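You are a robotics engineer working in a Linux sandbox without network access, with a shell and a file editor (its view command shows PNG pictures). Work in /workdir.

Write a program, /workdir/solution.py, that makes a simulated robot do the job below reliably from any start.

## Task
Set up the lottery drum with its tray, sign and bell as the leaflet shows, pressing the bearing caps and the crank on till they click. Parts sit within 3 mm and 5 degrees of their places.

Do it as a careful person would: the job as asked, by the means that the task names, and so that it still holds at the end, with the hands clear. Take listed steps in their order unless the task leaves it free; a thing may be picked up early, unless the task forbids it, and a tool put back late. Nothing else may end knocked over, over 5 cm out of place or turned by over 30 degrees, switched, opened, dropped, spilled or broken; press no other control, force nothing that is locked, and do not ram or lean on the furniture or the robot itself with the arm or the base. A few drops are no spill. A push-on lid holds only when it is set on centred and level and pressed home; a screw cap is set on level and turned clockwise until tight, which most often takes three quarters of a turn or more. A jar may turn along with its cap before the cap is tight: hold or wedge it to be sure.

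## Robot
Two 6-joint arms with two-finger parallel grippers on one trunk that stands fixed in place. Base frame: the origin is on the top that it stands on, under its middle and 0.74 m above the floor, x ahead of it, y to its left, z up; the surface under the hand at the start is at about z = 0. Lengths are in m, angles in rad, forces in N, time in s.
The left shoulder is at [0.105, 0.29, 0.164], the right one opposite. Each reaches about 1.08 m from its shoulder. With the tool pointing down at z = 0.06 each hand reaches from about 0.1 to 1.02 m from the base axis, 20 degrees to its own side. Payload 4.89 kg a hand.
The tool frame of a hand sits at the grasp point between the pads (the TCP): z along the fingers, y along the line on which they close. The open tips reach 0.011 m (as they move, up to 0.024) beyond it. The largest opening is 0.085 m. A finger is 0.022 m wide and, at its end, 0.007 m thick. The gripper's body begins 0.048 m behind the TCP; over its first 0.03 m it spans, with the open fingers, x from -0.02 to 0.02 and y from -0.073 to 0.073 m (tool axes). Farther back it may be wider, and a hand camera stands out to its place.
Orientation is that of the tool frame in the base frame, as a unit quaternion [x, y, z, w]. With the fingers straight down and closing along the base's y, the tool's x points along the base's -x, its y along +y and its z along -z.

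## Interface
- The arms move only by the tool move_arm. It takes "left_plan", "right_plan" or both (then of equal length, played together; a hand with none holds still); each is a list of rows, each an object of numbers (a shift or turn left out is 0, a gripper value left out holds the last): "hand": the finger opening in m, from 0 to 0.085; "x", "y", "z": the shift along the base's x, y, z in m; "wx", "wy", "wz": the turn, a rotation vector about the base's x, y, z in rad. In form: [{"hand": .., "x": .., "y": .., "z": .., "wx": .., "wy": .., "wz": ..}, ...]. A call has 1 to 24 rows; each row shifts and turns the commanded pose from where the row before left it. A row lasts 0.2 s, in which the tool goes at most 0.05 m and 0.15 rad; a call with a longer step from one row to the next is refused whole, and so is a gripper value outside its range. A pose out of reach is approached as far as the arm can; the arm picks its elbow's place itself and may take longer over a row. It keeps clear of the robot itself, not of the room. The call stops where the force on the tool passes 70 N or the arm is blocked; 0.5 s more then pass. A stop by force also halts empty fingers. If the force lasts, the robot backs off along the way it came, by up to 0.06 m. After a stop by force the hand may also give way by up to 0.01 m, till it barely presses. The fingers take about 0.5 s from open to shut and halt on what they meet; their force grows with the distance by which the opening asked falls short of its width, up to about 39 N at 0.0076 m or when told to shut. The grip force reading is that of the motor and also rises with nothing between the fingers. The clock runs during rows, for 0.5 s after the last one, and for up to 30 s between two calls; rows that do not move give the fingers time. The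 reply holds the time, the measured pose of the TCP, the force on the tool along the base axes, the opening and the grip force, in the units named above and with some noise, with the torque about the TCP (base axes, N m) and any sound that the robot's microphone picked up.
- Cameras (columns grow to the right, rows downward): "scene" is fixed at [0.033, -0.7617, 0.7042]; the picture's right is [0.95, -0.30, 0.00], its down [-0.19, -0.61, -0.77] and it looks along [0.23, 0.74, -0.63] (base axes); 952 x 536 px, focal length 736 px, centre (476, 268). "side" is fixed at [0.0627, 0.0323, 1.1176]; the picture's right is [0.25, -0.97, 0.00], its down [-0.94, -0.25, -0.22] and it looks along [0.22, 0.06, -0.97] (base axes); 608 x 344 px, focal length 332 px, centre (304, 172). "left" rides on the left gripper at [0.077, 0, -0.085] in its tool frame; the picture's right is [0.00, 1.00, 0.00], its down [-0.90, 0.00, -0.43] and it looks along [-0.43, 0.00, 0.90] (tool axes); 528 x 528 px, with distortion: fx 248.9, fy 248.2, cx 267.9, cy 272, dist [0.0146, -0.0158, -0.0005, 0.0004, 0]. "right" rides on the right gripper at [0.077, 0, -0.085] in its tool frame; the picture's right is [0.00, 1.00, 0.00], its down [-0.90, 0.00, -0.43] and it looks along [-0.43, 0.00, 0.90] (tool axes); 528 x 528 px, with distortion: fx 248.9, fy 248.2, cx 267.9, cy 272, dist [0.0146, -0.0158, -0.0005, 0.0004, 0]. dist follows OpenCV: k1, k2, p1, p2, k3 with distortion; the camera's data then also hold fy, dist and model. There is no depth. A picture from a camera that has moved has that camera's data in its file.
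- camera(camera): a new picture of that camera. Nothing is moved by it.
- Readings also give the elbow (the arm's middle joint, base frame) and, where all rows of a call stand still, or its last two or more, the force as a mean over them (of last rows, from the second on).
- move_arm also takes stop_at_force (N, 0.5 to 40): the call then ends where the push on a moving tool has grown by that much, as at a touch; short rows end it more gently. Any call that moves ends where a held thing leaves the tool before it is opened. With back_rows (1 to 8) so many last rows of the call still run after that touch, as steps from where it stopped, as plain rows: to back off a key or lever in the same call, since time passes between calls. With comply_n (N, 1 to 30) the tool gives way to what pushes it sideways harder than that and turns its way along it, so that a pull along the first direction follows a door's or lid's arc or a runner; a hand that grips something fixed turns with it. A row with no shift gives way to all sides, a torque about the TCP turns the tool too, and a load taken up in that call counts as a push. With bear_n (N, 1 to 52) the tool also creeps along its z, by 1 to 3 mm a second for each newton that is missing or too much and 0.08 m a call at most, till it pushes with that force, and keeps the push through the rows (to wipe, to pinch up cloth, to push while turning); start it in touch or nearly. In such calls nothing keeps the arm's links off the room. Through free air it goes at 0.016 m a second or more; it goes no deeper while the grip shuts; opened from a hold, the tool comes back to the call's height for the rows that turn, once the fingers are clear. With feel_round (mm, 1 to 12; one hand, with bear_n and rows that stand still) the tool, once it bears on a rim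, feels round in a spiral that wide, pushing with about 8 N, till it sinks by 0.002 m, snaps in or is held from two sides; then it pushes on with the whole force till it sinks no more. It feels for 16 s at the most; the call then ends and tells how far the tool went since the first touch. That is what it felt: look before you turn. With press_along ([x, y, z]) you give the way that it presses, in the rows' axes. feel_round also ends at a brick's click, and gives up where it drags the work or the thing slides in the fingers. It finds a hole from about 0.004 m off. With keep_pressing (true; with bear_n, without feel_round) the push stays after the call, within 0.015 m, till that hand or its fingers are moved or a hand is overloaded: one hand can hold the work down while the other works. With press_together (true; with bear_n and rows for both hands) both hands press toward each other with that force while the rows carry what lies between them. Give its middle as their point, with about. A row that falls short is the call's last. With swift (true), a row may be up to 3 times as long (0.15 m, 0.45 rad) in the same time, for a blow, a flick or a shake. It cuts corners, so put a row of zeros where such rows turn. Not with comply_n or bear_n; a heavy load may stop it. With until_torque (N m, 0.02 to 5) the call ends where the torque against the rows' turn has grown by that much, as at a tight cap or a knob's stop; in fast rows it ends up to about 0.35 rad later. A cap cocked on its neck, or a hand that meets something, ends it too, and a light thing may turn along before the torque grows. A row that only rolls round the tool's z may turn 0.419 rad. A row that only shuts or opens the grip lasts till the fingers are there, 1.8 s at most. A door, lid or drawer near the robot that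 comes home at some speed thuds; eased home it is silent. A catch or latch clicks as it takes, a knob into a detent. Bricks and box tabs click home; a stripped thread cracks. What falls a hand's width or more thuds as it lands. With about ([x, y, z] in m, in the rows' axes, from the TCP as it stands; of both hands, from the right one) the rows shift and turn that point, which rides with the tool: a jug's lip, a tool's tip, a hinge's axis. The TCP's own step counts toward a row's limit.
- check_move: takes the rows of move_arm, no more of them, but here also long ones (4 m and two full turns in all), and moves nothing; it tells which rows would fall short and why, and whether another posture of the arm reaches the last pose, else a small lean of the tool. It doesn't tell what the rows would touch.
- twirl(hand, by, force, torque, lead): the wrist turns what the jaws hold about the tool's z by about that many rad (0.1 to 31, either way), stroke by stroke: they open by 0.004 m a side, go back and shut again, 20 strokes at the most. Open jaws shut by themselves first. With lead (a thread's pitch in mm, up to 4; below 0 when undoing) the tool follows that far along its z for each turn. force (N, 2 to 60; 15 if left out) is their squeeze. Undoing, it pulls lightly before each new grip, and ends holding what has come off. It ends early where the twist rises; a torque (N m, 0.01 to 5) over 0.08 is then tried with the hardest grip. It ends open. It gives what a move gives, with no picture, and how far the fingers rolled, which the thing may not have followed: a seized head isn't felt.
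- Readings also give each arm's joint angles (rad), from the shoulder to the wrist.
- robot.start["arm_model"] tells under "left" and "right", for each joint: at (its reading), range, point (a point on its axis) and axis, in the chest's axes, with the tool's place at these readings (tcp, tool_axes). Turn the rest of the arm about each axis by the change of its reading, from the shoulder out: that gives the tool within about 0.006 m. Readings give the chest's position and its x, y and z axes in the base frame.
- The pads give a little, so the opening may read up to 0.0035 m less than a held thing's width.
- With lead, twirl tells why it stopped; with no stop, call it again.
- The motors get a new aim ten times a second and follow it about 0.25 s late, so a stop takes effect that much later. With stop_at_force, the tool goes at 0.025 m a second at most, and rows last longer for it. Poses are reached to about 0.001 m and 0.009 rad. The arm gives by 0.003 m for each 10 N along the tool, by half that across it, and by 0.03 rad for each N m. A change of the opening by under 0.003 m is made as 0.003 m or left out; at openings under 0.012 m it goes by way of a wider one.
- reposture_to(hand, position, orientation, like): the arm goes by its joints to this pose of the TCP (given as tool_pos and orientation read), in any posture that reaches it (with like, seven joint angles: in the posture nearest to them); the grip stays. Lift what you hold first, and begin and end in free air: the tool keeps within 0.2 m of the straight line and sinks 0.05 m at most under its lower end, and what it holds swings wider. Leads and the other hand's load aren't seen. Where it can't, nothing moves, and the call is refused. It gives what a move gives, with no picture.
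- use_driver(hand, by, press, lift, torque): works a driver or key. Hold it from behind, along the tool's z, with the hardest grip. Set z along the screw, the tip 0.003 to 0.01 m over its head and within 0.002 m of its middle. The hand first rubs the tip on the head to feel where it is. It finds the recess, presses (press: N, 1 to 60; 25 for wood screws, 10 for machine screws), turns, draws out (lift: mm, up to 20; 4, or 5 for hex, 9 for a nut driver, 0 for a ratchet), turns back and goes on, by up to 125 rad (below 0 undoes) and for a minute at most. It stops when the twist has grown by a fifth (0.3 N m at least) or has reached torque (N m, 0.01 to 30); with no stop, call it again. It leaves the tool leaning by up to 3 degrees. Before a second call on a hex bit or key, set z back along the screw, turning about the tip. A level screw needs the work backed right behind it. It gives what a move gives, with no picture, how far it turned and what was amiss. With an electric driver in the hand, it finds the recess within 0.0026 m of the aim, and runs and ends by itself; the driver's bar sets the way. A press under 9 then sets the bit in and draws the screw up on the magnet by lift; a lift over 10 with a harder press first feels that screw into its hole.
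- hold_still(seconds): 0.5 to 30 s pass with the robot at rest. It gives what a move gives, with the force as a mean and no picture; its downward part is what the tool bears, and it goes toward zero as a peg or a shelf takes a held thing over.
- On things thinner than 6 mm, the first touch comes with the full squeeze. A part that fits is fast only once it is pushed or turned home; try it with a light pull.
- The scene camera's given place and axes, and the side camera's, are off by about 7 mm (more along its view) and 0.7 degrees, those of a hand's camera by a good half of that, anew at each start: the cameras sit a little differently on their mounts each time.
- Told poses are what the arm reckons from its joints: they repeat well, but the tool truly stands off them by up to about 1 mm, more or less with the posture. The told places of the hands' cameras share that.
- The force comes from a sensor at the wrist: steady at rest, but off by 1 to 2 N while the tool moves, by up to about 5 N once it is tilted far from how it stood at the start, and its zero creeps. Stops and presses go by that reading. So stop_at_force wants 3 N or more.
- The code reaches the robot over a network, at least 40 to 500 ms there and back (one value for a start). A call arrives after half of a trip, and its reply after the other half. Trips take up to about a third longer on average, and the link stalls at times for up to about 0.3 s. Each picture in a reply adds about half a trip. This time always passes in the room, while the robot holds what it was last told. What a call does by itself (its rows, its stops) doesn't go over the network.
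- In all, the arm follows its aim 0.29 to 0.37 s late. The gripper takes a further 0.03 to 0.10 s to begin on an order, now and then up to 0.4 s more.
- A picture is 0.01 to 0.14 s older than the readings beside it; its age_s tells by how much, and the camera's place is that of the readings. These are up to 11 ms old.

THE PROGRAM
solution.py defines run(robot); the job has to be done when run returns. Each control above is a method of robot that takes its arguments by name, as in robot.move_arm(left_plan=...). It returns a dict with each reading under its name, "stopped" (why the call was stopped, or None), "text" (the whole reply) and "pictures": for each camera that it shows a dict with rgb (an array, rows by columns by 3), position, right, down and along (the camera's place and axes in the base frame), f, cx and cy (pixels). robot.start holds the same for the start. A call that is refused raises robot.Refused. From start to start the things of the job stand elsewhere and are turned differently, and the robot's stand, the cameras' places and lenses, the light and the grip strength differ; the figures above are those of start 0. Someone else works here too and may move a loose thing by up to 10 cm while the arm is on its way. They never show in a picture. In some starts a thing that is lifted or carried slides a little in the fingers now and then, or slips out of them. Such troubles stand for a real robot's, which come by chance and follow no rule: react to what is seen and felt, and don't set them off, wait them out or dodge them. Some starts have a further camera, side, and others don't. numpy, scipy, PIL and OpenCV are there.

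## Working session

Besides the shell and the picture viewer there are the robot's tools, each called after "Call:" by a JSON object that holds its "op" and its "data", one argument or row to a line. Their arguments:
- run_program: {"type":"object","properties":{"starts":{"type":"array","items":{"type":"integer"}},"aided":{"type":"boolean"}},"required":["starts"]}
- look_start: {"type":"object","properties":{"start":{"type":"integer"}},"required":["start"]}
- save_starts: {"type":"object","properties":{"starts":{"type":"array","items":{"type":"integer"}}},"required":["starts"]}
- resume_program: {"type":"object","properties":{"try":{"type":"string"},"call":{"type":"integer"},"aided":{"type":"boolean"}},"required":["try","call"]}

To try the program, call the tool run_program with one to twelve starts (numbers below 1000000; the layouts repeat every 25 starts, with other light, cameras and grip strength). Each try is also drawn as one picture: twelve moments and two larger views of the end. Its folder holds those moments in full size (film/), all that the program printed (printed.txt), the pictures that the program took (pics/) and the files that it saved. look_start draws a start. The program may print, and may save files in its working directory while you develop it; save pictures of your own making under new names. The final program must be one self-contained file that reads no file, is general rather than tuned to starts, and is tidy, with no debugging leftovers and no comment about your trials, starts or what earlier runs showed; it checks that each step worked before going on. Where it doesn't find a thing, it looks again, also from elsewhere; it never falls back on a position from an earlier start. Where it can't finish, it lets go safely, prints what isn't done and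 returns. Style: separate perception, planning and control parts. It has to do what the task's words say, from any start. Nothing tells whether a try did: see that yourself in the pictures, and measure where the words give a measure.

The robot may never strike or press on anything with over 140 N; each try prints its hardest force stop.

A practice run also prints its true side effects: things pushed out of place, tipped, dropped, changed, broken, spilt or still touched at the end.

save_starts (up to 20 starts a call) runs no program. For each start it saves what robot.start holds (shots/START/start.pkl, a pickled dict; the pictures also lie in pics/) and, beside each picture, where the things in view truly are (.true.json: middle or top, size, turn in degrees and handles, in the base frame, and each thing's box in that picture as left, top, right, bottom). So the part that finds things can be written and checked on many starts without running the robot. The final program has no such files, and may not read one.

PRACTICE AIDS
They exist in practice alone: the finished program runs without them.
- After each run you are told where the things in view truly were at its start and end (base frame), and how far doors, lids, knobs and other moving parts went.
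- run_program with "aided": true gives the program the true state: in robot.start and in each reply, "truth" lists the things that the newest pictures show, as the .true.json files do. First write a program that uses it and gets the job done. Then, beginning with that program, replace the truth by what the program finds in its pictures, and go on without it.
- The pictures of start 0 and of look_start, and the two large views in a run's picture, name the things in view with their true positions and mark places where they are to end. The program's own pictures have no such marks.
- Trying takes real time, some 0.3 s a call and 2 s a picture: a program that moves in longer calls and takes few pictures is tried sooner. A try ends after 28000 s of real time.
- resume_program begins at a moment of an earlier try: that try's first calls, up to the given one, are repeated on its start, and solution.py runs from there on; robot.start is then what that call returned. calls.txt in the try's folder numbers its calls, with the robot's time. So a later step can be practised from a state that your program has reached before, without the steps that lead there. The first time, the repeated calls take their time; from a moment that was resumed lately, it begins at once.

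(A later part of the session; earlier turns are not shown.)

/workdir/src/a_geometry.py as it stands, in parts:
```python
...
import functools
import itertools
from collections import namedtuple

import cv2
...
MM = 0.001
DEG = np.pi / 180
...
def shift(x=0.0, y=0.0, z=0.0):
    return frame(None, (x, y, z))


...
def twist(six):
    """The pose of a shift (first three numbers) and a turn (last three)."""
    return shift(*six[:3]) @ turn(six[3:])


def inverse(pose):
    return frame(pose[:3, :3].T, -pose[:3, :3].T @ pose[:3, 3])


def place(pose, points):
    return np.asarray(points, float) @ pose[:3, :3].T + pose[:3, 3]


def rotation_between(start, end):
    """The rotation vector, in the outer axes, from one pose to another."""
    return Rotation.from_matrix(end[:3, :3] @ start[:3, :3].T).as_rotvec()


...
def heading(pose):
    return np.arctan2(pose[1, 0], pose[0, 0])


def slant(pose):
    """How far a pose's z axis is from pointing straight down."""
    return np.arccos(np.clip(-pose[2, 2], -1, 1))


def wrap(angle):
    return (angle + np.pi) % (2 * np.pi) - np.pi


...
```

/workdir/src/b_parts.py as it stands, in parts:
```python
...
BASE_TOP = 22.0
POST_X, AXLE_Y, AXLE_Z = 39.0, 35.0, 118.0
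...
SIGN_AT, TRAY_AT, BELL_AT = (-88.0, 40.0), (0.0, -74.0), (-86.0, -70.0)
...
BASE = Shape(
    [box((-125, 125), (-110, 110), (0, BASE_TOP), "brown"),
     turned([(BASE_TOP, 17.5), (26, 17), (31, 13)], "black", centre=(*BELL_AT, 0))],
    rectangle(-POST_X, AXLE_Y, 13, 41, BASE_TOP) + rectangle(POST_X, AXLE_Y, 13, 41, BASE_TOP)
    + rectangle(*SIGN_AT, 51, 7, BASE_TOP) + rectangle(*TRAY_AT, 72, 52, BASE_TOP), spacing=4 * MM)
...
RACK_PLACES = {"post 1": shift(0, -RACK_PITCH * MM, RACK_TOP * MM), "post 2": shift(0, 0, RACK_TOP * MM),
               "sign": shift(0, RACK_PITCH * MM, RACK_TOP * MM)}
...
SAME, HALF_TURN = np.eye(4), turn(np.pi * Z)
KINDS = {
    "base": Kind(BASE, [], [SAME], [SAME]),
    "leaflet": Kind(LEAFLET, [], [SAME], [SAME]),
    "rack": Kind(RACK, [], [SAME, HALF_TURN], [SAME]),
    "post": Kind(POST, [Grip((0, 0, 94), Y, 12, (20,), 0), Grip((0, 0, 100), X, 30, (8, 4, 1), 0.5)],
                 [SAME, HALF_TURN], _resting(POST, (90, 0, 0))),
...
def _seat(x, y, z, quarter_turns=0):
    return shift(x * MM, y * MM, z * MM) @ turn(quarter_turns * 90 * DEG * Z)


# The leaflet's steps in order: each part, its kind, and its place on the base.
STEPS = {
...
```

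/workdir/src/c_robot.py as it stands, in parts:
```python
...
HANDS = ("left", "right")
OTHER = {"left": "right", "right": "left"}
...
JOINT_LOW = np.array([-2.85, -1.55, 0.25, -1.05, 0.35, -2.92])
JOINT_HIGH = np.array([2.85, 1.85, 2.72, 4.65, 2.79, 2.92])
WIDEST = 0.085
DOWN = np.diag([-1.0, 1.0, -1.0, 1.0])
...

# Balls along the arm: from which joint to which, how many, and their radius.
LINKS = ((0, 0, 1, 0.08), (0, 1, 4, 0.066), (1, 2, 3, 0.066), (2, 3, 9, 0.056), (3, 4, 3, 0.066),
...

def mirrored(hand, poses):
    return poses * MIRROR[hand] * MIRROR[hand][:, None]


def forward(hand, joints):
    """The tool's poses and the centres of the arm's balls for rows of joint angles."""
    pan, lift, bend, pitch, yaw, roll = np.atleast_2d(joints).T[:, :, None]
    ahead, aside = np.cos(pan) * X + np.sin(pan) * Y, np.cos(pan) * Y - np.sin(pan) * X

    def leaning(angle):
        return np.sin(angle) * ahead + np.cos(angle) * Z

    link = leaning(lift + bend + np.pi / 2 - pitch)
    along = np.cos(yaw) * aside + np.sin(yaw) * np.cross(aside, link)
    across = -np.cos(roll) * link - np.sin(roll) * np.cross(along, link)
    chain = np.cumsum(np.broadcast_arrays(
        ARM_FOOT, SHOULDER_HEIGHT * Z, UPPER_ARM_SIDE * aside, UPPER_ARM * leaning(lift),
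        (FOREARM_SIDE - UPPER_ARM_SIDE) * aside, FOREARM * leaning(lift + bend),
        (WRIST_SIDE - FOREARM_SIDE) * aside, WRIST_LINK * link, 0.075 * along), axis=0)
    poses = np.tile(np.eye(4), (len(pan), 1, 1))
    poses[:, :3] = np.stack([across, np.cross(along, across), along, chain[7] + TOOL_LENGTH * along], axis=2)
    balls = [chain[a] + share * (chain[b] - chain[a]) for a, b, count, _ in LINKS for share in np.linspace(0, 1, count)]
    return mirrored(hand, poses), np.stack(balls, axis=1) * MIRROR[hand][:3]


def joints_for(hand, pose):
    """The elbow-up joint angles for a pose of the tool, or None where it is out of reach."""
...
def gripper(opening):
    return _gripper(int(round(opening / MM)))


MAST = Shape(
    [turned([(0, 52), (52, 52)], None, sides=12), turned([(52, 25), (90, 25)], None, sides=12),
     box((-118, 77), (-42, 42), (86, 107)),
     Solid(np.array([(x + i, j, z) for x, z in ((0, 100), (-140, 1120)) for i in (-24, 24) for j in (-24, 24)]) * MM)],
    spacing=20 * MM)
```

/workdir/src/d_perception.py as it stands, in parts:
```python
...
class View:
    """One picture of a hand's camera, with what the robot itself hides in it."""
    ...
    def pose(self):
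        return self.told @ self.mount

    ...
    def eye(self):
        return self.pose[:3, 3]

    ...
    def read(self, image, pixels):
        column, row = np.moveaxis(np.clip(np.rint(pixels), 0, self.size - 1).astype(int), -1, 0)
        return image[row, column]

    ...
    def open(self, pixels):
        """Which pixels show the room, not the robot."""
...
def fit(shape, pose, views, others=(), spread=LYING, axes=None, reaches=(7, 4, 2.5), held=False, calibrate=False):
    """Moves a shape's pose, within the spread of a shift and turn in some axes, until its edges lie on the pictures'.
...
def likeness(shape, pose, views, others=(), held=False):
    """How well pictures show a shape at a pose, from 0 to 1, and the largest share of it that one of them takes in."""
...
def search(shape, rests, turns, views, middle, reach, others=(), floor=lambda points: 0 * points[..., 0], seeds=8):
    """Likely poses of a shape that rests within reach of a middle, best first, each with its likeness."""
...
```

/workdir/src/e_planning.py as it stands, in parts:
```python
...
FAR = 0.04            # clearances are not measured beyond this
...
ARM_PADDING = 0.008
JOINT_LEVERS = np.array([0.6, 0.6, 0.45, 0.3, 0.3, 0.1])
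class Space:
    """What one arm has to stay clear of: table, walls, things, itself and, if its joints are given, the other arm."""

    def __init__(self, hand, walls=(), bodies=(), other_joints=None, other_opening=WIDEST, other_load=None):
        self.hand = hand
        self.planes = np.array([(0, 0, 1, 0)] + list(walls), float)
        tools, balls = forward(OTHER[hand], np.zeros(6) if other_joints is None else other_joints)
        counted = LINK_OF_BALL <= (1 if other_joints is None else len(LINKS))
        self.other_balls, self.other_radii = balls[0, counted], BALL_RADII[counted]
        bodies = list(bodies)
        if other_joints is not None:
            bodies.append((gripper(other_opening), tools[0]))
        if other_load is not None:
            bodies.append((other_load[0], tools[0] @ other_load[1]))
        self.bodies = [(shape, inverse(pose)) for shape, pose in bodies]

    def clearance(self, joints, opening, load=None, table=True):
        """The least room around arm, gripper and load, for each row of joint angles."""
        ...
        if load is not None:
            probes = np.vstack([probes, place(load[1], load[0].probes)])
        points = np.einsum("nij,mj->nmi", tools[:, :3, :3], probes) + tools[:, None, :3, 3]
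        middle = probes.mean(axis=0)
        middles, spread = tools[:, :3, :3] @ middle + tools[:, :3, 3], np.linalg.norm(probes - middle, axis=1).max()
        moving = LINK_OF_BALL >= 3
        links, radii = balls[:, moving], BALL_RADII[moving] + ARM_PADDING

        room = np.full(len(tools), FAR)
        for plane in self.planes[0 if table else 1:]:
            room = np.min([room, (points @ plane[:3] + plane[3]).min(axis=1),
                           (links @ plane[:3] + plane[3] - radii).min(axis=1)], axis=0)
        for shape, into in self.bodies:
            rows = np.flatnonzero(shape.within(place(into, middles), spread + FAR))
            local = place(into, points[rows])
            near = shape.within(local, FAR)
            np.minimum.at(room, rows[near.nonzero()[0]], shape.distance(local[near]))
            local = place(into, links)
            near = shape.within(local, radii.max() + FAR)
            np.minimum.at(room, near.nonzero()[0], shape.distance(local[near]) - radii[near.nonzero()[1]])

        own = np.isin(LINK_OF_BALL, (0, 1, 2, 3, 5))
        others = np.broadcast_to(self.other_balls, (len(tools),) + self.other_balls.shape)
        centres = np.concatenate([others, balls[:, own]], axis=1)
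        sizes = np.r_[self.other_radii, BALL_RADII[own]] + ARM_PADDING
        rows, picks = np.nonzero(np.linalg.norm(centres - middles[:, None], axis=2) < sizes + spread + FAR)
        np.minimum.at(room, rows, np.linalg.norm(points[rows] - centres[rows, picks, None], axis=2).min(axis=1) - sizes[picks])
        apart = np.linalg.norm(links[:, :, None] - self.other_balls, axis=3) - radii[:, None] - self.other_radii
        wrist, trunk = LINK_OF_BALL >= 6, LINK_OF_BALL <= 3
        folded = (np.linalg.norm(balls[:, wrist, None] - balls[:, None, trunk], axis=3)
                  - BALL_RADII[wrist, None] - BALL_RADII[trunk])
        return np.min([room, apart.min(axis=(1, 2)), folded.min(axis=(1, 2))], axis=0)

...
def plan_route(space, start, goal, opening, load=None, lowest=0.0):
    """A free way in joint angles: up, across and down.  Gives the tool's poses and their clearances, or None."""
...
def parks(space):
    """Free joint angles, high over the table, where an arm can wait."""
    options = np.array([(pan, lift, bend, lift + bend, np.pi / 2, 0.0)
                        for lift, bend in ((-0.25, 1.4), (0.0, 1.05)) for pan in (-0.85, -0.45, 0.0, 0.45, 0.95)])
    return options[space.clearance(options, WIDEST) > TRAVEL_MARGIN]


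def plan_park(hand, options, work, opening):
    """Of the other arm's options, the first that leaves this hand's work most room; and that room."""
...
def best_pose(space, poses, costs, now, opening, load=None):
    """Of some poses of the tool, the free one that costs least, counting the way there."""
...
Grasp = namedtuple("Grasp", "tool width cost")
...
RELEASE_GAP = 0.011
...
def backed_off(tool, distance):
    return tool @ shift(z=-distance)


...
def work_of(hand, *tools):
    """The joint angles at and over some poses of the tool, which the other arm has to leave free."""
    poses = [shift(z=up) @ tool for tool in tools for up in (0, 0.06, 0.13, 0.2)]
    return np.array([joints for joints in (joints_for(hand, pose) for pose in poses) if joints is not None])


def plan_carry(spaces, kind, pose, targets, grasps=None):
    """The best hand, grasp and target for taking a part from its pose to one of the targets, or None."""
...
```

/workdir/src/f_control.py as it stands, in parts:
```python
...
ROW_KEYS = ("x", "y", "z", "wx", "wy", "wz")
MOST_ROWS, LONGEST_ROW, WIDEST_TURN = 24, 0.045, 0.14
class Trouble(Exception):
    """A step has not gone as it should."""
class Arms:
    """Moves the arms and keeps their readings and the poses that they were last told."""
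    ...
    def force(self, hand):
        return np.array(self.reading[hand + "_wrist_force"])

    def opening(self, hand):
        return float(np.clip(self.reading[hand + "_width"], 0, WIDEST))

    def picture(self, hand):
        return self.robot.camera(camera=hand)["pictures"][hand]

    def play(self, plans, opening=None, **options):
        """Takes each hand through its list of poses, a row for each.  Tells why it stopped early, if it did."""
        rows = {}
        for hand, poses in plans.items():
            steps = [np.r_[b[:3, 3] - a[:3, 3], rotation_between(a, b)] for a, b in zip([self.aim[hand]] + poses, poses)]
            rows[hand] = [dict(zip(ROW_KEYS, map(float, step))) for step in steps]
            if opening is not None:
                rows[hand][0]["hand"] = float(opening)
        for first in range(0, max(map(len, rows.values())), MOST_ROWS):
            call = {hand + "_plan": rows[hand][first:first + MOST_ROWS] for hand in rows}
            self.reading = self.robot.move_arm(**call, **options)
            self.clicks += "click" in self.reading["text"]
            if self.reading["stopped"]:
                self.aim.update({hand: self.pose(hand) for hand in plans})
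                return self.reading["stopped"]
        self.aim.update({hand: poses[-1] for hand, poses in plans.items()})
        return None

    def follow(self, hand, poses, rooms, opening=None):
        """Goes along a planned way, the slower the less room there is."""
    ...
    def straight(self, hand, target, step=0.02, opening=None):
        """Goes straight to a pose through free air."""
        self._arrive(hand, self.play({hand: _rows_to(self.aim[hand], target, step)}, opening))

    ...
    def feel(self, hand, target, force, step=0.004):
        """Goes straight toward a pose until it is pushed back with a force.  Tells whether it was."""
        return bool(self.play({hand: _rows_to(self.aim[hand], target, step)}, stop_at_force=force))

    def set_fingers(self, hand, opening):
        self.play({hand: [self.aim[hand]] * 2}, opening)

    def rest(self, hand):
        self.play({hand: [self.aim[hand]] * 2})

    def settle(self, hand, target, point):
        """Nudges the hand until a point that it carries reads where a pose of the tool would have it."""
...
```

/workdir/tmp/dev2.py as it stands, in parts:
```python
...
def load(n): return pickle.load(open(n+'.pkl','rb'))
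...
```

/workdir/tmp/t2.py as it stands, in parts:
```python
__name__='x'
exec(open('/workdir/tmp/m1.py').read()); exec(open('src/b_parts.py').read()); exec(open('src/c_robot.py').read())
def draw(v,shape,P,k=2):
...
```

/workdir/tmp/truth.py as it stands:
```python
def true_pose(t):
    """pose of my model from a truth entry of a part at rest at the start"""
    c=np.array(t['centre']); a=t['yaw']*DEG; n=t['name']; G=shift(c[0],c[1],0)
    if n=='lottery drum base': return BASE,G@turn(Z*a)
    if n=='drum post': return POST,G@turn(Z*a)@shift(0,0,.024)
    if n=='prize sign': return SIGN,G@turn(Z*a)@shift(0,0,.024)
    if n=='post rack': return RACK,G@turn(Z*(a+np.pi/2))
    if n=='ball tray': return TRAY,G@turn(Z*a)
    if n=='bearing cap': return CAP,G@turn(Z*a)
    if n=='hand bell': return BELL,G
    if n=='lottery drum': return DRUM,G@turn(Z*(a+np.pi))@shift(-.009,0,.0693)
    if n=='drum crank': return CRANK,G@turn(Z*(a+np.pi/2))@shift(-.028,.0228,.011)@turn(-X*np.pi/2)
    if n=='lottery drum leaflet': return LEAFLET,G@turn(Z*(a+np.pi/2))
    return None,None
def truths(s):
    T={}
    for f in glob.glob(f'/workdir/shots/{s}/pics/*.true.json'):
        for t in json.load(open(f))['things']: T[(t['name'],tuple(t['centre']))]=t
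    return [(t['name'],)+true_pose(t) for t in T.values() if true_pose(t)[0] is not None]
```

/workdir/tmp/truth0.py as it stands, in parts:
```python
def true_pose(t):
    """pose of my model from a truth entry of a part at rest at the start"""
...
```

View /workdir/start0/pics/000_scene.png

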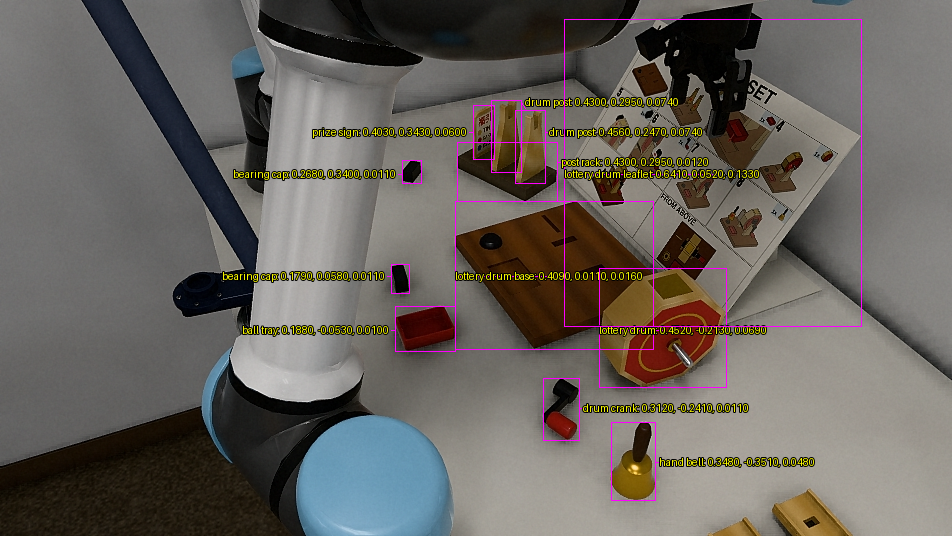

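```bash
cd /workdir; cat tmp/dev.py; ls tmp; ls runs/005_start0 runs/005_start0/pics | head -60; cat runs/005_start0/calls.txt | head -20
```

```text
import sys,pickle,glob,json,time
import numpy as np
np.set_printoptions(precision=2,suppress=True,linewidth=170)
exec(open('/workdir/src/a_geometry.py').read())
class V0:
    def __init__(s,p):
        s.rgb=p['rgb']; s.told=frame(Rotation.from_matrix(np.c_[p['right'],p['down'],p['along']]).as_matrix(),p['position']); s.pose=s.told.copy()
        s.f=np.array([p['f'],p.get('fy',p['f'])]); s.c=np.array([p['cx'],p['cy']]); s.d=np.array(p.get('dist',np.zeros(5)))
    def project(s,P):
        q=place(inverse(s.pose),P); x=q[...,0]/q[...,2]; y=q[...,1]/q[...,2]; r=x*x+y*y; k1,k2,p1,p2,k3=s.d
        g=1+r*(k1+r*(k2+r*k3))
        return np.stack([x*g+2*p1*x*y+p2*(r+2*x*x),y*g+p1*(r+2*y*y)+2*p2*x*y],-1)*s.f+s.c+OFF
OFF=np.zeros(2)
def load(n): return pickle.load(open(n+'.pkl','rb'))
def rect(v,T,xr,yr,res=0.15,grid=10,gain=1.0):
    xs=np.arange(xr[0],xr[1],res); ys=np.arange(yr[1],yr[0],-res)
    P=np.stack(np.broadcast_arrays(xs[None,:],ys[:,None],0.0),-1)*MM
    uv=v.project(place(T,P)).astype(np.float32)
    im=cv2.remap(v.rgb,uv[...,0],uv[...,1],cv2.INTER_CUBIC)
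    im=(255*np.clip(im/255.*gain,0,1)**0.7).astype(np.uint8)
    o=im.copy()
    for g in np.arange(np.ceil(xr[0]/grid)*grid,xr[1],grid):
        i=int(round((g-xr[0])/res)); cv2.line(o,(i,0),(i,len(ys)),(0,255,255),1); cv2.putText(im,str(int(g)),(i-8,12),0,0.4,(0,0,255),1); cv2.putText(o,str(int(g)),(i-8,12),0,0.4,(0,0,255),1)
    for g in np.arange(np.ceil(yr[0]/grid)*grid,yr[1],grid):
        i=int(round((yr[1]-g)/res)); cv2.line(o,(0,i),(len(xs),i),(0,255,255),1); cv2.putText(im,str(int(g)),(0,i+4),0,0.4,(0,0,255),1); cv2.putText(o,str(int(g)),(0,i+4),0,0.4,(0,0,255),1)
    return cv2.addWeighted(im,0.7,o,0.3,0)
def save(name,ims,cols=None):
    cols=cols or len(ims); h=max(i.shape[0] for i in ims); w=max(i.shape[1] for i in ims)
    W=np.zeros((h*((len(ims)+cols-1)//cols),w*cols,3),np.uint8)
    for k,i in enumerate(ims): W[(k//cols)*h:(k//cols)*h+i.shape[0],(k%cols)*w:(k%cols)*w+i.shape[1]]=i
    cv2.imwrite(name,W[...,::-1])
def peaks(v,uv,n,L=6):
    im=cv2.GaussianBlur(v.rgb.astype(np.float32),(0,0),0.6); im=np.sqrt(im+4)
    s=np.arange(-L,L+.01,0.25); t=np.stack([-n[:,1],n[:,0]],1); pr=0
    for k in(-1,0,1):
        g=(uv[:,None]+k*t[:,None]+s[None,:,None]*n[:,None]).astype(np.float32); pr=pr+cv2.remap(im,g[...,0],g[...,1],cv2.INTER_CUBIC)/3
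    d=np.linalg.norm(pr[:,4:]-pr[:,:-4],axis=2); s=s[2:-2]
    i=np.clip((d*np.exp(-s**2/(2*(L*.7)**2))).argmax(1),1,len(s)-2); r=np.arange(len(i))
    for _ in range(3): i=np.clip(i+(d[r,i+1]>d[r,i])-(d[r,i-1]>d[r,i]).astype(int),1,len(s)-2)
    a,b,c=d[r,i-1],d[r,i],d[r,i+1]
    return s[i]+0.25*np.clip(0.5*(a-c)/np.minimum(a-2*b+c,-1e-6),-1,1),b
def fingermask(v,uv):
    x,y=uv[:,0],uv[:,1]
    return (x>8)&(x<520)&(y>8)&((y<305)|((np.abs(x-266)<75)&(y<390)))
a.png
b.png
c.png
cal.py
cal0.pkl
cal0_1.0.pkl
cal0_2.2.pkl
cal2.py
col.py
collect.py
d.png
dev.py
dev2.py
explib.py
explib2.py
grid.py
keepout.py
l0.png
l1.png
l2.png
m0.png
m1.png
m1.py
m2.png
m2.py
m3.py
mock.py
mont.py
mounts25.pkl
mounts26.pkl
mounts27.pkl
mounts28.pkl
mounts29.pkl
mounts30.pkl
mounts31.pkl
mounts32.pkl
mounts33.pkl
mounts34.pkl
mounts35.pkl
mounts36.pkl
pdev.py
t1.py
t10.py
t11.py
t2.py
t3.py
t3b.py
t4.py
t5.py
t6.py
t7.py
t8.py
t9.py
truth.py
truth0.py
runs/005_start0:
calls.txt
cap_own.pkl
cap_own.png
cap_pre.pkl
cap_pre.png
cap_under.pkl
cap_under.png
cap_under2.pkl
cap_under2.png
dummy.pkl
dummy.png
film
film.png
g_back0.pkl
g_back0.png
g_back12.pkl
g_back12.png
g_back22.pkl
g_back22.png
g_back37.pkl
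g_back37.png
g_back60.pkl
g_back60.png
g_back85.pkl
g_back85.png
g_front0.pkl
g_front0.png
g_side0.pkl
g_side0.png
g_side85.pkl
g_side85.png
own0.pkl
own0.png
own12.pkl
own12.png
own22.pkl
own22.png
own37.pkl
own37.png
own60.pkl
own60.png
own85.pkl
own85.png
pics
post_edge.pkl
post_edge.png
post_edge2.pkl
post_edge2.png
post_face.pkl
post_face.png
post_face2.pkl
post_face2.png
post_own.pkl
post_own.png
post_pre.pkl
post_pre.png
printed.txt
sign_edge.pkl
sign_edge.png
1 2.1 s move_arm
2 4.3 s move_arm
3 5.4 s move_arm
4 6.6 s move_arm
5 7.7 s move_arm
6 8.9 s move_arm
7 10.1 s move_arm
8 11.3 s move_arm
9 12.5 s move_arm
10 13.6 s move_arm
11 14.8 s move_arm
12 16.0 s move_arm
13 17.2 s move_arm
14 18.4 s move_arm
15 19.6 s move_arm
16 20.7 s move_arm
17 21.9 s move_arm
18 23.4 s move_arm
19 25.0 s move_arm
20 26.6 s move_arm
```

```bash
cd /workdir; cat tmp/keepout.py; cat runs/007_start0/printed.txt | head -70
```

```text
import pickle
def run(robot):
    arms=Arms(robot); rng=np.random.default_rng(1); out=[]
    arms.play({h:[shift(z=(0.45-arms.aim[h][2,3])*k/6)@arms.aim[h] for k in range(1,7)] for h in HANDS})
    def goto(h,q):
        arms.follow(h,*plan_route(Space(h,[],[(MAST,SAME)],arms.joints(OTHER[h])),arms.joints(h),np.array(q),WIDEST))
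    goto('left',joints_for('left',shift(0.38,0.25,0.3)@DOWN))
    for qo in ([-0.45,-0.25,1.4,1.15,1.57,0],[0.3,-0.1,1.2,1.1,1.57,0],joints_for('right',shift(0.36,-0.12,0.2)@turn(20*DEG*X)@DOWN)):
        goto('right',qo); qo=arms.joints('right'); balls=forward('right',qo)[1][0]
        sp=Space('left',[],[(MAST,SAME)],qo); n=0
        while n<45:
            mode=rng.uniform()
            if mode<0.65: c=balls[rng.integers(len(balls))]+rng.normal(size=3)*0.06-Z*rng.uniform(0,0.3)
            elif mode<0.8: c=np.array([0.03,0,0.05])+rng.normal(size=3)*0.05
            else: c=np.array([0.15,0.33,0.1])+rng.normal(size=3)*0.07
            if c[2]<0.03: continue
            T=shift(*c)@turn(rng.normal(size=3)*(0.25,0.25,1.0))@DOWN
            P=between(arms.aim['left'],T,0.005); Q=[]
            for p in P:
                q=joints_for('left',p)
                if q is None: break
                Q.append(q)
            if len(Q)<30: continue
            room=sp.clearance(Q,WIDEST,table=False)
            if room.min()>-0.012: continue
            k=int(np.argmax(room<-0.012)); idx=[i for i in range(max(1,k-46),k+1,2)][-24:]
            pts=[arms.aim['left']]+[P[i] for i in idx]
            rows=[dict(zip(ROW_KEYS,map(float,np.r_[b[:3,3]-a[:3,3],rotation_between(a,b)]))) for a,b in zip(pts,pts[1:])]
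            r=robot.check_move(left_plan=rows); n+=1
            if n<3: print({k:v for k,v in r.items() if k!='text'},r['text'][:1500])
            out.append(dict(qo=qo,Q=[Q[i] for i in idx],room=room[idx],text=r['text']))
    pickle.dump(out,open('keep.pkl','wb'))
{'stopped': None, 'left hand would fall short': 'row 24 (row 24: the arm would meet the other arm; short by 0.005 m and 0.017 rad; no clear posture reaches the last pose from here; it does with the tool turned by [-0.192, -0.175, -0.017] rad about the base axes)', 'pictures': {}} left hand would fall short: row 24 (row 24: the arm would meet the other arm; short by 0.005 m and 0.017 rad; no clear posture reaches the last pose from here; it does with the tool turned by [-0.192, -0.175, -0.017] rad about the base axes)
{'stopped': None, 'left hand would fall short': 'row 22, 23, 24 (row 22: the arm would meet the other arm; short by 0.009 m and 0.0 rad; no clear posture reaches the last pose from here; it does with the tool turned by [-0.262, 0.0, 0.0] rad about the base axes)', 'pictures': {}} left hand would fall short: row 22, 23, 24 (row 22: the arm would meet the other arm; short by 0.009 m and 0.0 rad; no clear posture reaches the last pose from here; it does with the tool turned by [-0.262, 0.0, 0.0] rad about the base axes)
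{'stopped': None, 'left hand would fall short': "row 23, 24 (row 23: the arm would meet the robot's body; short by 0.005 m and 0.017 rad; no clear posture reaches the last pose from here; it does with the tool turned by [0.157, 0.209, -0.017] rad about the base axes)", 'pictures': {}} left hand would fall short: row 23, 24 (row 23: the arm would meet the robot's body; short by 0.005 m and 0.017 rad; no clear posture reaches the last pose from here; it does with the tool turned by [0.157, 0.209, -0.017] rad about the base axes)
{'stopped': None, 'left hand would fall short': "row 22, 23, 24 (row 22: the arm would meet the robot's body; short by 0.004 m and 0.017 rad; no clear posture reaches the last pose from here; it does with the tool turned by [0.192, 0.175, -0.07] rad about the base axes)", 'pictures': {}} left hand would fall short: row 22, 23, 24 (row 22: the arm would meet the robot's body; short by 0.004 m and 0.017 rad; no clear posture reaches the last pose from here; it does with the tool turned by [0.192, 0.175, -0.07] rad about the base axes)
{'stopped': None, 'every row is in reach': '', 'pictures': {}} every row is in reach
{'stopped': None, 'every row is in reach': '', 'pictures': {}} every row is in reach
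```

```bash
cd /workdir; python - <<'E'
import re
p='src/c_robot.py'; s=open(p).read()
old=s[s.index("# Balls along the arm"):s.index("def mirrored")]
new='''# Balls along the arm: from which joint to which, how many, their radius, and how far the robot keeps off them.
LINKS = ((0, 0, 1, 0.08, 0.012), (0, 1, 4, 0.066, 0.022), (1, 2, 3, 0.066, 0.022), (2, 3, 9, 0.056, 0.024),
         (3, 4, 3, 0.066, 0.042), (4, 5, 10, 0.047, 0.016), (5, 6, 4, 0.05, 0.008), (6, 7, 3, 0.05, 0.008),
         (7, 8, 3, 0.046, 0.008))
LINK_OF_BALL = np.concatenate([[index] * link[2] for index, link in enumerate(LINKS)])
BALL_RADII, BALL_MARGINS = np.array([link[3:] for link in LINKS])[LINK_OF_BALL].T


'''
s=s.replace(old,new).replace("for a, b, count, _ in LINKS for share","for a, b, count, *_ in LINKS for share").replace("2.85, 1.85, 2.72,","2.85, 1.85, 2.78,")
open(p,'w').write(s)
p='src/e_planning.py'; s=open(p).read()
s=s.replace("balls[0, counted], BALL_RADII[counted]","balls[0, counted], (BALL_RADII + BALL_MARGINS)[counted]")
s=s.replace("sizes = np.r_[self.other_radii, BALL_RADII[own]] + ARM_PADDING","sizes = np.r_[self.other_radii, (BALL_RADII + BALL_MARGINS)[own]]")
open(p,'w').write(s)
E
cat > tmp/t12.py <<'E'
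exec(open('/workdir/tmp/pdev.py').read()); exec(open('/workdir/src/e_planning.py').read())
import re
out=pickle.load(open('runs/007_start0/keep.pkl','rb')); R=[]
for o in out:
    m=re.search(r'row (\d+)',o['text']); sp=Space('left',[],[(MAST,SAME)],o['qo']); room=sp.clearance(o['Q'],WIDEST,table=False)
    if m:
        k=int(m.group(1))-1; R.append(room[max(k-1,0)]*1000)
print(np.sort(np.round(R)))
E
python tmp/t12.py; cat build.py
```

```text
[-29. -29. -24. -23. -22. -22. -22. -21. -21. -19. -18. -18. -18. -16. -15. -15. -14. -14. -14. -13. -12. -12. -11. -11. -10. -10. -10.  -9.  -9.  -8.  -8.  -8.  -8.
  -7.  -7.  -7.  -6.  -6.  -6.  -6.  -6.  -6.  -5.  -5.  -4.  -3.  -3.  -3.  -3.  -3.  -3.  -2.  -1.   0.   0.   0.   2.   2.   3.   3.   3.   3.   3.   4.   4.   4.
   4.   5.   5.   6.   7.   7.   7.   7.]
import sys,glob
files=sys.argv[1:] or sorted(glob.glob('/workdir/src/*.py'))
open('/workdir/solution.py','w').write('\n'.join(open(f).read() for f in files))
```

```bash
cd /workdir; cat >> src/d_perception.py <<'E'


class Scene:
    """Where the things stand.  A part that sits in the rack or on the base moves with it."""

    def __init__(self):
        self.poses, self.holders, self.walls = {}, {}, []

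    def add(self, name, pose, holder=None):
        self.poses[name], self.holders[name] = pose, holder

    def remove(self, name):
        del self.poses[name], self.holders[name]

    def group(self, name):
        return [name] + [other for other, holder in self.holders.items() if holder == name]

    def move(self, name, pose):
        change = pose @ inverse(self.poses[name])
        for other in self.group(name):
            self.poses[other] = change @ self.poses[other]

    def bodies(self, *left_out):
        return [(kind_of(name).shape, pose) for name, pose in self.poses.items() if name not in left_out]

    def seat(self, name):
        return self.poses["base"] @ STEPS[name].seat
E
python - <<'E'
p='/workdir/src/b_parts.py'; s=open(p).read()
s=s[:s.index("# The leaflet's steps in order")]+'''# The leaflet's steps in order: each part's place on the base, and over what length it slides into it.
Step = namedtuple("Step", "seat entry")
STEPS = {
    "post 1": Step(_seat(-POST_X, AXLE_Y, BASE_TOP, 1), 16 * MM),
    "post 2": Step(_seat(POST_X, AXLE_Y, BASE_TOP, 1), 16 * MM),
    "tray": Step(_seat(*TRAY_AT, BASE_TOP - 6), 6 * MM),
    "drum": Step(_seat(0, AXLE_Y, AXLE_Z), 29 * MM),
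    "cap 1": Step(_seat(-POST_X, AXLE_Y, 126, 1), 12 * MM),
    "cap 2": Step(_seat(POST_X, AXLE_Y, 126, 1), 12 * MM),
    "crank": Step(_seat(50, AXLE_Y, AXLE_Z), 16 * MM),
    "sign": Step(_seat(*SIGN_AT, BASE_TOP), 14 * MM),
    "bell": Step(_seat(*BELL_AT, BASE_TOP), 9 * MM),
}


def kind_of(name):
    return KINDS[name.split()[0]]
'''
open(p,'w').write(s)

p='/workdir/src/e_planning.py'; s=open(p).read()
s=s.replace('''    def __init__(self, hand, walls=(), bodies=(), other_joints=None, other_opening=WIDEST, other_load=None):
        self.hand = hand
''','''    def __init__(self, hand, walls=(), bodies=(), other_joints=None, other_opening=WIDEST, other_load=None, shunned=()):
        self.hand, self.shunned = hand, shunned
''')
s=s.replace('''        room = np.full(len(tools), FAR)
''','''        room = np.full(len(tools), FAR)
        for posture in self.shunned:
            room[np.abs(np.atleast_2d(joints) - posture) @ JOINT_LEVERS < 0.05] = -FAR
''')
open(p,'w').write(s)

p='/workdir/src/f_control.py'; s=open(p).read()
s=s.replace('''        rows = {}
        for hand, poses in plans.items():
            steps = [np.r_[b[:3, 3] - a[:3, 3], rotation_between(a, b)] for a, b in zip([self.aim[hand]] + poses, poses)]
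            rows[hand] = [dict(zip(ROW_KEYS, map(float, step))) for step in steps]
            if opening is not None:
''','''        rows = {hand: self._rows(hand, poses) for hand, poses in plans.items()}
        for hand in rows:
            if opening is not None:
''')
s=s.replace('''    def play(self, plans''','''    def _rows(self, hand, poses):
        steps = [np.r_[b[:3, 3] - a[:3, 3], rotation_between(a, b)] for a, b in zip([self.aim[hand]] + poses, poses)]
        return [dict(zip(ROW_KEYS, map(float, step))) for step in steps]

    def short_of(self, hand, poses):
        """The first pose on a way that the robot says it would not get to, or None."""
        picked = [poses[k] for k in np.unique(np.linspace(0, len(poses) - 1, MOST_ROWS).astype(int))]
        try:
            answer = self.robot.check_move(**{hand + "_plan": self._rows(hand, picked)})
        except self.robot.Refused:
            return None
        row = re.search(r"row (\\d+)", answer.get(hand + " hand would fall short", ""))
        return picked[int(row.group(1)) - 1] if row else None

    def play(self, plans''')
s+='''

Load = namedtuple("Load", "shape pose name grasp")
CRUISE = 0.21  # hands and loads travel above everything that stands on the table


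class Pilot:
    """Takes the hands and their loads from place to place on planned ways, and takes their pictures."""

    def __init__(self, arms, scene):
        self.arms, self.scene = arms, scene
        self.loads = dict.fromkeys(HANDS)
        self.mounts = {hand: np.eye(4) for hand in HANDS}
        self.shunned = {hand: [] for hand in HANDS}

    def space(self, hand, *left_out, alone=False):
        other = OTHER[hand]
        arm = (None, WIDEST, None) if alone else (self.arms.joints(other), self.arms.opening(other), self.loads[other])
        return Space(hand, self.scene.walls, self.scene.bodies(*left_out) + [(MAST, SAME)], *arm, self.shunned[hand])

    def view(self, hand, picture=None):
        bodies = [(MAST, SAME)] + [(gripper(self.arms.opening(h)), self.arms.pose(h)) for h in HANDS]
        balls = np.vstack([forward(h, self.arms.joints(h))[1][0] for h in HANDS]), np.tile(BALL_RADII, 2)
        return View(picture or self.arms.picture(hand), self.mounts[hand], bodies, balls)

    def carried(self):
        return [(load.shape, self.arms.pose(hand) @ load.pose) for hand, load in self.loads.items() if load]

    def cruise(self, hand):
        """The height of the tool at which what hangs under it passes over everything."""
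        load = self.loads[hand]
        return CRUISE + (place(load.pose, load.shape.corners)[:, 2].max() if load else 0.02)

    def go(self, hand, goal, opening=None, lowest=None):
        """Takes a hand to a pose or to joint angles."""
        joints = goal if np.ndim(goal) == 1 else joints_for(hand, goal)
        width = max(self.arms.opening(hand), opening or 0)
        for _ in range(4 if joints is not None else 0):
            route = plan_route(self.space(hand), self.arms.joints(hand), joints, width, self.loads[hand],
                               self.cruise(hand) if lowest is None else lowest)
            if route is None:
                break
            barred = self.arms.short_of(hand, route[0])
            if barred is None:
                return self.arms.follow(hand, *route, opening)
            self.shun(hand, barred)
        raise Trouble(f"there is no free way for the {hand} hand")

    def shun(self, hand, pose):
        joints = joints_for(hand, pose)
        if joints is not None:
            self.shunned[hand].append(joints)

    def make_way(self, hand, *tools):
        """Parks the other arm where it leaves this hand room at and over some poses."""
        other, arms = OTHER[hand], self.arms
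        now, options = arms.joints(other), parks(self.space(other))
        options = list(options[np.argsort(np.abs(options - now).max(axis=1))])
        if arms.pose(other)[2, 3] > 0.4:
            options.insert(0, now)
        park, _ = plan_park(hand, options, np.vstack([*work_of(hand, *tools), arms.joints(hand)]), WIDEST)
        if park is not None and park is not now:
            self.go(other, park)

    def go_to_best(self, hand, poses, costs, opening=None):
        """Takes a hand to the best of some poses.  Tells whether one was free."""
        best = best_pose(self.space(hand, alone=True), poses, costs, self.arms.joints(hand),
                         max(self.arms.opening(hand), opening or 0), self.loads[hand])
        if best is not None:
            self.make_way(hand, best[0])
            self.go(hand, best[0], opening)
        return best is not None
'''
open(p,'w').write(s)
p='/workdir/src/a_geometry.py'; s=open(p).read()
s=s.replace("import itertools\n","import itertools\nimport re\n")
open(p,'w').write(s)
E
mkdir -p exp; cat > exp/lib.py <<'E'

import pickle
np.set_printoptions(precision=2,suppress=True,linewidth=170)
NAMES={'lottery drum base':'base','drum post':'post','prize sign':'sign','post rack':'rack','ball tray':'tray','bearing cap':'cap','hand bell':'bell','lottery drum':'drum','drum crank':'crank','lottery drum leaflet':'leaflet'}
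def six(D): return np.r_[D[:3,3]*1000,Rotation.from_matrix(D[:3,:3]).as_rotvec()/DEG]
class Spy:
    """wraps the robot: counts calls, keeps truth"""
    def __init__(s,robot):
        s.r=robot; s.start=robot.start; s.Refused=robot.Refused; s.n=0; s.truth={}; s.last=[]; s.note(robot.start); s.loud=False
    def note(s,r):
        if r.get('truth'):
            s.last=[t for t in r['truth'] if isinstance(t,dict) and 'centre' in t]
            for t in s.last:
                if t['name'] in NAMES: s.truth[(t['name'],tuple(np.round(t['centre'],2)))]=t
    def __getattr__(s,k):
        f=getattr(s.r,k)
        def g(**kw):
            r=f(**kw); s.n+=1; s.note(r)
            if k=='move_arm' and (s.loud or r['stopped'] or 'sound' in r['text']):
                print('   [%d]'%s.n,{a:b for a,b in kw.items() if 'plan' not in a},{a:b for a,b in r.items() if a not in KNOWN and b})
            return r
        return g
KNOWN={'text','pictures','truth','clock','chest position','chest axes'}|{h+'_'+k for h in HANDS for k in('tool_pos','orientation','wrist_force','moment','width','gripper_force','joint angles','elbow')}
def from_truth(spy,scene):
    count={}
    T=[(NAMES[t['name']],true_pose(t)[1]) for t in spy.truth.values()]
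    R=[p for n,p in T if n=='rack'][0]; S=[p for n,p in T if n=='sign'][0]
    if (inverse(R)@S)[1,3]<0: R=R@HALF_TURN
    scene.add('rack',R)
    for n,p in RACK_PLACES.items(): scene.add(n,R@p,'rack')
    for n,p in T:
        if n=='cap': count[n]=count.get(n,0)+1; scene.add('cap %d'%count[n],p)
        elif n not in('rack','post','sign'): scene.add(n,p)
    L=scene.poses['leaflet']
    scene.walls=[np.r_[-L[:3,0],L[:3,0]@L[:3,3]+0.09],np.r_[-L[:3,1],L[:3,1]@L[:3,3]+0.55]]
def show_truth(spy,scene,*kinds):
    B=inverse(scene.poses['base'])
    for t in spy.last:
        if NAMES.get(t['name']) in kinds: print('      truth',t['name'],place(B,t['centre'])*1000,'yaw',round(wrap(t['yaw']*DEG-heading(scene.poses['base']))/DEG,1),'tilt',t['tilt'],t['foot_top_z'],{k:v for k,v in t.items() if k not in('name','centre','size','yaw','tilt','foot_top_z','box')})
E
cat tmp/truth0.py >> exp/lib.py
cat > exp/e1.py <<'E'

def in_pads(tool, pose, grasp):
    error = inverse(pose @ grasp.tool) @ tool
    slide = np.r_[error[:3, 3], Rotation.from_matrix(error[:3, :3]).as_rotvec()] * (1, 0, 1, 0, 1, 0)
    return inverse(grasp.tool @ twist(slide))
SLIDING=np.array([5*MM,0.1*MM,5*MM,0.1*DEG,5*DEG,0.1*DEG])
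class Job:
    def __init__(s,robot):
        s.spy=Spy(robot); s.arms=Arms(s.spy); s.scene=Scene(); s.pilot=Pilot(s.arms,s.scene)
    def save(s,tag):
        print('== checkpoint',tag,'call',s.spy.n,'clock',s.arms.reading['clock'])
        pickle.dump(dict(poses=s.scene.poses,holders=s.scene.holders,walls=s.scene.walls,mounts=s.pilot.mounts,aim=s.arms.aim,loads={h:l and (l.pose,l.name,tuple(l.grasp)) for h,l in s.pilot.loads.items()}),open(tag.replace(' ','')+'.pkl','wb'))
    def load(s,path):
        D=pickle.load(open(path,'rb')); s.scene.poses,s.scene.holders,s.scene.walls,s.pilot.mounts,s.arms.aim=D['poses'],D['holders'],D['walls'],D['mounts'],D['aim']
        s.pilot.loads={h:l and Load(kind_of(l[1]).shape,l[0],l[1],Grasp(*l[2])) for h,l in D['loads'].items()}
    def calibrate(s):
        arms,scene,pilot=s.arms,s.scene,s.pilot
        arms.play({h:[shift(z=(0.45-arms.aim[h][2,3])*k/6)@arms.aim[h] for k in range(1,7)] for h in HANDS})
        for h in HANDS: pilot.view(h)
        from_truth(s.spy,scene)
        for h in('right','left'):
            B=scene.poses['base']
            P=[shift(B[0,3]+dx,B[1,3]+dy,0.27)@DOWN for dx in(-0.04,0,0.04,0.08) for dy in(-0.04,0,0.04)]
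            pilot.go_to_best(h,P,[5*np.linalg.norm(p[:2,3]-B[:2,3]) for p in P]); q=arms.joints(h); V=[]
            for roll in(0,-1.9,1.9):
                q[5]=roll; pilot.go(h,q.copy()); V.append(pilot.view(h))
            scene.move('base',fit(BASE,B,V,scene.bodies('base'),reaches=(10,6,3,2.5),calibrate=True))
            print(h,'mount',six(pilot.mounts[h]),'base',six(inverse(B)@scene.poses['base']))
    def refit(s,name,view,**kw):
        scene=s.scene; shape=kind_of(name).shape; old=scene.poses[name]; others=scene.bodies(name)+s.pilot.carried()
        P=fit(shape,old,[view],others,**kw); print('   refit',name,six(inverse(old)@P),np.round(likeness(shape,P,[view],others),2)); scene.move(name,P)
    def pick(s,name,targets=None,grasps=None):
        arms,scene,pilot=s.arms,s.scene,s.pilot; kind=kind_of(name)
        c=plan_carry({h:pilot.space(h,name,alone=True) for h in HANDS},kind,scene.poses[name],targets or [scene.seat(name)@t for t in kind.twins],grasps)
        h=c.hand; tool=scene.poses[name]@c.grasp.tool; s.twin=inverse(scene.seat(name))@c.target
        print(name,h,'slant',round(slant(tool)/DEG),round(slant(c.target@c.grasp.tool)/DEG),'width',c.grasp.width,c.opening,'cost',round(c.cost,2))
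        pilot.make_way(h,tool,c.target@c.grasp.tool)
        pilot.go(h,backed_off(tool,0.06),c.opening); s.refit(name,pilot.view(h))
        tool=scene.poses[name]@c.grasp.tool
        arms.straight(h,backed_off(tool,0.045)); print('   touched',arms.feel(h,tool,6,0.005)); arms.settle(h,tool,np.zeros(3))
        held=in_pads(arms.pose(h),scene.poses[name],c.grasp); arms.set_fingers(h,0)
        print('   width',arms.opening(h),'force',arms.force(h))
        scene.remove(name); pilot.loads[h]=Load(kind.shape,held,name,c.grasp)
        arms.straight(h,shift(z=0.04)@arms.aim[h],0.006); arms.rest(h); print('   lifted force',arms.force(h))
        return h
    def in_hand(s,h,view):
        l=s.pilot.loads[h]; T=s.arms.pose(h); P=fit(l.shape,T@l.pose,[view],spread=SLIDING,axes=T,held=True)
        print('   in hand',six(inverse(T)@P@inverse(l.pose)),np.round(likeness(l.shape,P,[view],held=True),2))
    def hover(s,h):
        arms,scene,pilot=s.arms,s.scene,s.pilot; l=pilot.loads[h]; name=l.name; e=STEPS[name].entry
        tool=scene.seat(name)@s.twin@inverse(l.pose)
        pilot.go(h,shift(z=0.11 if name=='drum' else e+0.025)@tool)
        v=pilot.view(h); s.refit('base',v,reaches=(4,2.5)); s.in_hand(h,v)
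        tool=scene.seat(name)@s.twin@inverse(l.pose)
        up=shift(z=e+0.005)@tool
        arms.feel(h,up,5,0.005); arms.settle(h,up,l.pose[:3,3])
    def where(s,h,tag):
        l=s.pilot.loads[h]; D=inverse(s.scene.seat(l.name)@s.twin)@s.arms.pose(h)@l.pose
        print('   ',tag,'off seat',six(D),'force',s.arms.force(h),'w',s.arms.opening(h)); return D[2,3]
    def put(s,h):
        arms,scene,pilot=s.arms,s.scene,s.pilot; l=pilot.loads[h]; name=l.name; e=STEPS[name].entry
        s.hover(h); s.where(h,'above')
        t=arms.feel(h,shift(z=-e-0.011)@arms.aim[h],5,0.0015); z=s.where(h,'down %s'%t)
        if z>e-3*MM:
            s.spy.loud=True; arms.play({h:[arms.aim[h]]*2},bear_n=10,feel_round=4,press_along=[0,0,-1]); arms.aim[h]=arms.pose(h); s.where(h,'felt'); s.spy.loud=False
    def release(s,h):
        arms,scene,pilot=s.arms,s.scene,s.pilot; l=pilot.loads[h]; name=l.name
        arms.set_fingers(h,min(l.grasp.width+RELEASE_GAP,WIDEST)); pilot.loads[h]=None; scene.add(name,scene.seat(name)@s.twin,'base')
        arms.straight(h,backed_off(arms.aim[h],0.06),0.01); v=pilot.view(h)
        P=fit(l.shape,scene.poses[name],[v],scene.bodies(name),spread=np.array([3*MM]*3+[3*DEG]*3)); print('   placed',six(inverse(scene.poses[name])@P),np.round(likeness(l.shape,P,[v],scene.bodies(name)),2))
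        show_truth(s.spy,scene,name.split()[0],'base')
E
cat > exp/r1.py <<'E'
def run(robot):
    j=Job(robot); j.calibrate(); j.save('cal')
    for name in('post 1','post 2','tray','drum'):
        h=j.pick(name); j.put(h); j.release(h); j.save(name)
    h=j.pick('cap 1'); j.hover(h); j.save('cap hover')
E
python build.py src/*.py exp/lib.py exp/e1.py exp/r1.py; python -c "import solution"
```

```text
(no output)
```

Call:
{"op": "run_program", "data": {
  "starts": [0],
  "aided": true
}}

```text
start 0: the program ran to its end; ended at 271 s after 149 calls; force stops 0; side effects: lottery cap is still touched; picture: runs/008_start0/film.png
truly, at the start (base frame, m): lottery drum base middle [0.409, 0.011, 0.016], turned -82.0 degrees; drum post middle [0.43, 0.295, 0.074], turned 29.0 degrees; drum post middle [0.456, 0.247, 0.074], turned 29.0 degrees; lottery drum middle [0.452, -0.213, 0.069], turned 92.0 degrees; ball tray middle [0.188, -0.053, 0.01], turned 2.0 degrees; hand bell middle [0.348, -0.351, 0.048], turned -112.0 degrees; prize sign middle [0.403, 0.343, 0.06], turned 29.0 degrees; bearing cap middle [0.179, 0.058, 0.011], turned -93.0 degrees; bearing cap middle [0.268, 0.34, 0.011], turned -128.0 degrees; drum crank middle [0.312, -0.241, 0.011], turned -150.0 degrees; lottery drum leaflet middle [0.641, 0.052, 0.133], turned -84.0 degrees; post rack middle [0.43, 0.295, 0.012], turned -61.0 degrees
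truly, at the end (base frame, m): lottery drum base middle [0.409, 0.011, 0.016], turned -82.0 degrees; drum post middle [0.448, -0.022, 0.072], turned 8.0 degrees; drum post middle [0.438, 0.055, 0.072], turned 8.0 degrees; lottery drum middle [0.444, 0.007, 0.117], turned -172.0 degrees; ball tray middle [0.251, -0.039, 0.01], turned 2.0 degrees; hand bell middle [0.348, -0.351, 0.048], turned -112.0 degrees; prize sign middle [0.402, 0.343, 0.06], turned 29.0 degrees; bearing cap middle [0.438, 0.054, 0.154], turned 8.0 degrees; bearing cap middle [0.268, 0.34, 0.011], turned -128.0 degrees; drum crank middle [0.312, -0.241, 0.011], turned -150.0 degrees; lottery drum leaflet middle [0.641, 0.052, 0.133], turned -84.0 degrees; post rack middle [0.429, 0.295, 0.012], turned -61.0 degrees
.9 tilt 0 [0.006, 0.138] {}
      truth drum post [-38.29  35.32  72.01] yaw 89.9 tilt 0 [0.006, 0.138] {}
== checkpoint post 2 call 77 clock 131.1
tray right slant 0 0 width 0.05 0.07 cost 0.58
   refit tray [ 1.95  0.15 -0.27  0.    0.02  0.2 ] [0.69 1.  ]
   touched False
   width 0.0 force [ 0.2 -0.5  0. ]
   lifted force [ 0.1 -0.1 -0.6]
   refit base [ 0.57 -0.21  0.4   0.02  0.02 -0.3 ] [0.52 0.48]
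   in hand [ 2.99  0.   -1.34  0.    0.61  0.  ] [0.08 0.6 ]
    above off seat [ 0.58  0.58 10.42 -0.15 -0.35 -0.28] force [0.  0.2 0.1] w 0.0
    down False off seat [ 0.44  0.77 -6.18 -0.15 -0.35 -0.28] force [ 0.5 -0.4 -0.1] w 0.0
   placed [-0.02 -0.05 -7.34 -0.41  1.11  0.02] [0.21 0.87]
      truth lottery drum base [-0.3   0.66 15.73] yaw 0.2 tilt 0 [0.0, 0.031] {}
      truth ball tray [  27.75 -162.68   10.12] yaw 84.2 tilt 0 [0.0, 0.02] {}
== checkpoint tray call 103 clock 177.9
drum right slant 0 0 width 0.054 0.074 cost 0.17
   refit drum [ 0.53  0.94 -0.5  -0.04  0.01  0.3 ] [0.79 1.  ]
   touched False
   width 0.054 force [-0.2 -0.9 -0.3]
   lifted force [ 0.8  0.2 -2.4]
   refit base [-0.79 -0.14  0.4  -0.03 -0.01  0.01] [0.71 0.49]
   in hand [-0.18  0.05 -0.92  0.04  0.47  0.05] [0.89 1.  ]
    above off seat [-0.18 -0.   34.09  0.09 -0.24 -0.15] force [ 0.1 -0.1 -2.1] w 0.054
   [122] {'stop_at_force': 5} {'stopped': "stopped in row 3 (right hand): the force on the tool changed by as much as was asked; the commanded pose now lies on the row's line, as far along as the tool got", "right joints allow a turn about the tool's z of": [2.443, -3.491], 'stopped in row 3 (right hand)': "the force on the tool changed by as much as was asked; the commanded pose now lies on the row's line, as far along as the tool got"}
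    down True off seat [-0.38  0.18 -1.91  0.09 -0.24 -0.15] force [ 1.  -0.6 -1.7] w 0.054
   placed [-0.55  0.3  -2.42 -0.66  0.    0.04] [0.68 1.  ]
      truth lottery drum base [ 0.49  0.79 15.34] yaw 0.2 tilt 0 [0.0, 0.031] {}
      truth lottery drum [  9.05  35.07 116.3 ] yaw -89.8 tilt 90 [0.047, 0.187] {}
== checkpoint drum call 125 clock 220.6
cap 1 left slant 15 15 width 0.037 0.056999999999999995 cost 1.6
   refit cap 1 [-0.22  0.37  0.29 -0.   -0.    0.1 ] [0.75 1.  ]
   touched False
   width 0.0367 force [0.4 0.4 1.3]
   lifted force [0.  0.4 0.8]
   refit base [ 0.4   0.76 -0.76  0.02 -0.1   0.28] [0.7  0.44]
   in hand [-1.19  0.    1.28 -0.    0.64 -0.  ] [0.65 1.  ]
== checkpoint cap hover call 149 clock 270.7
```

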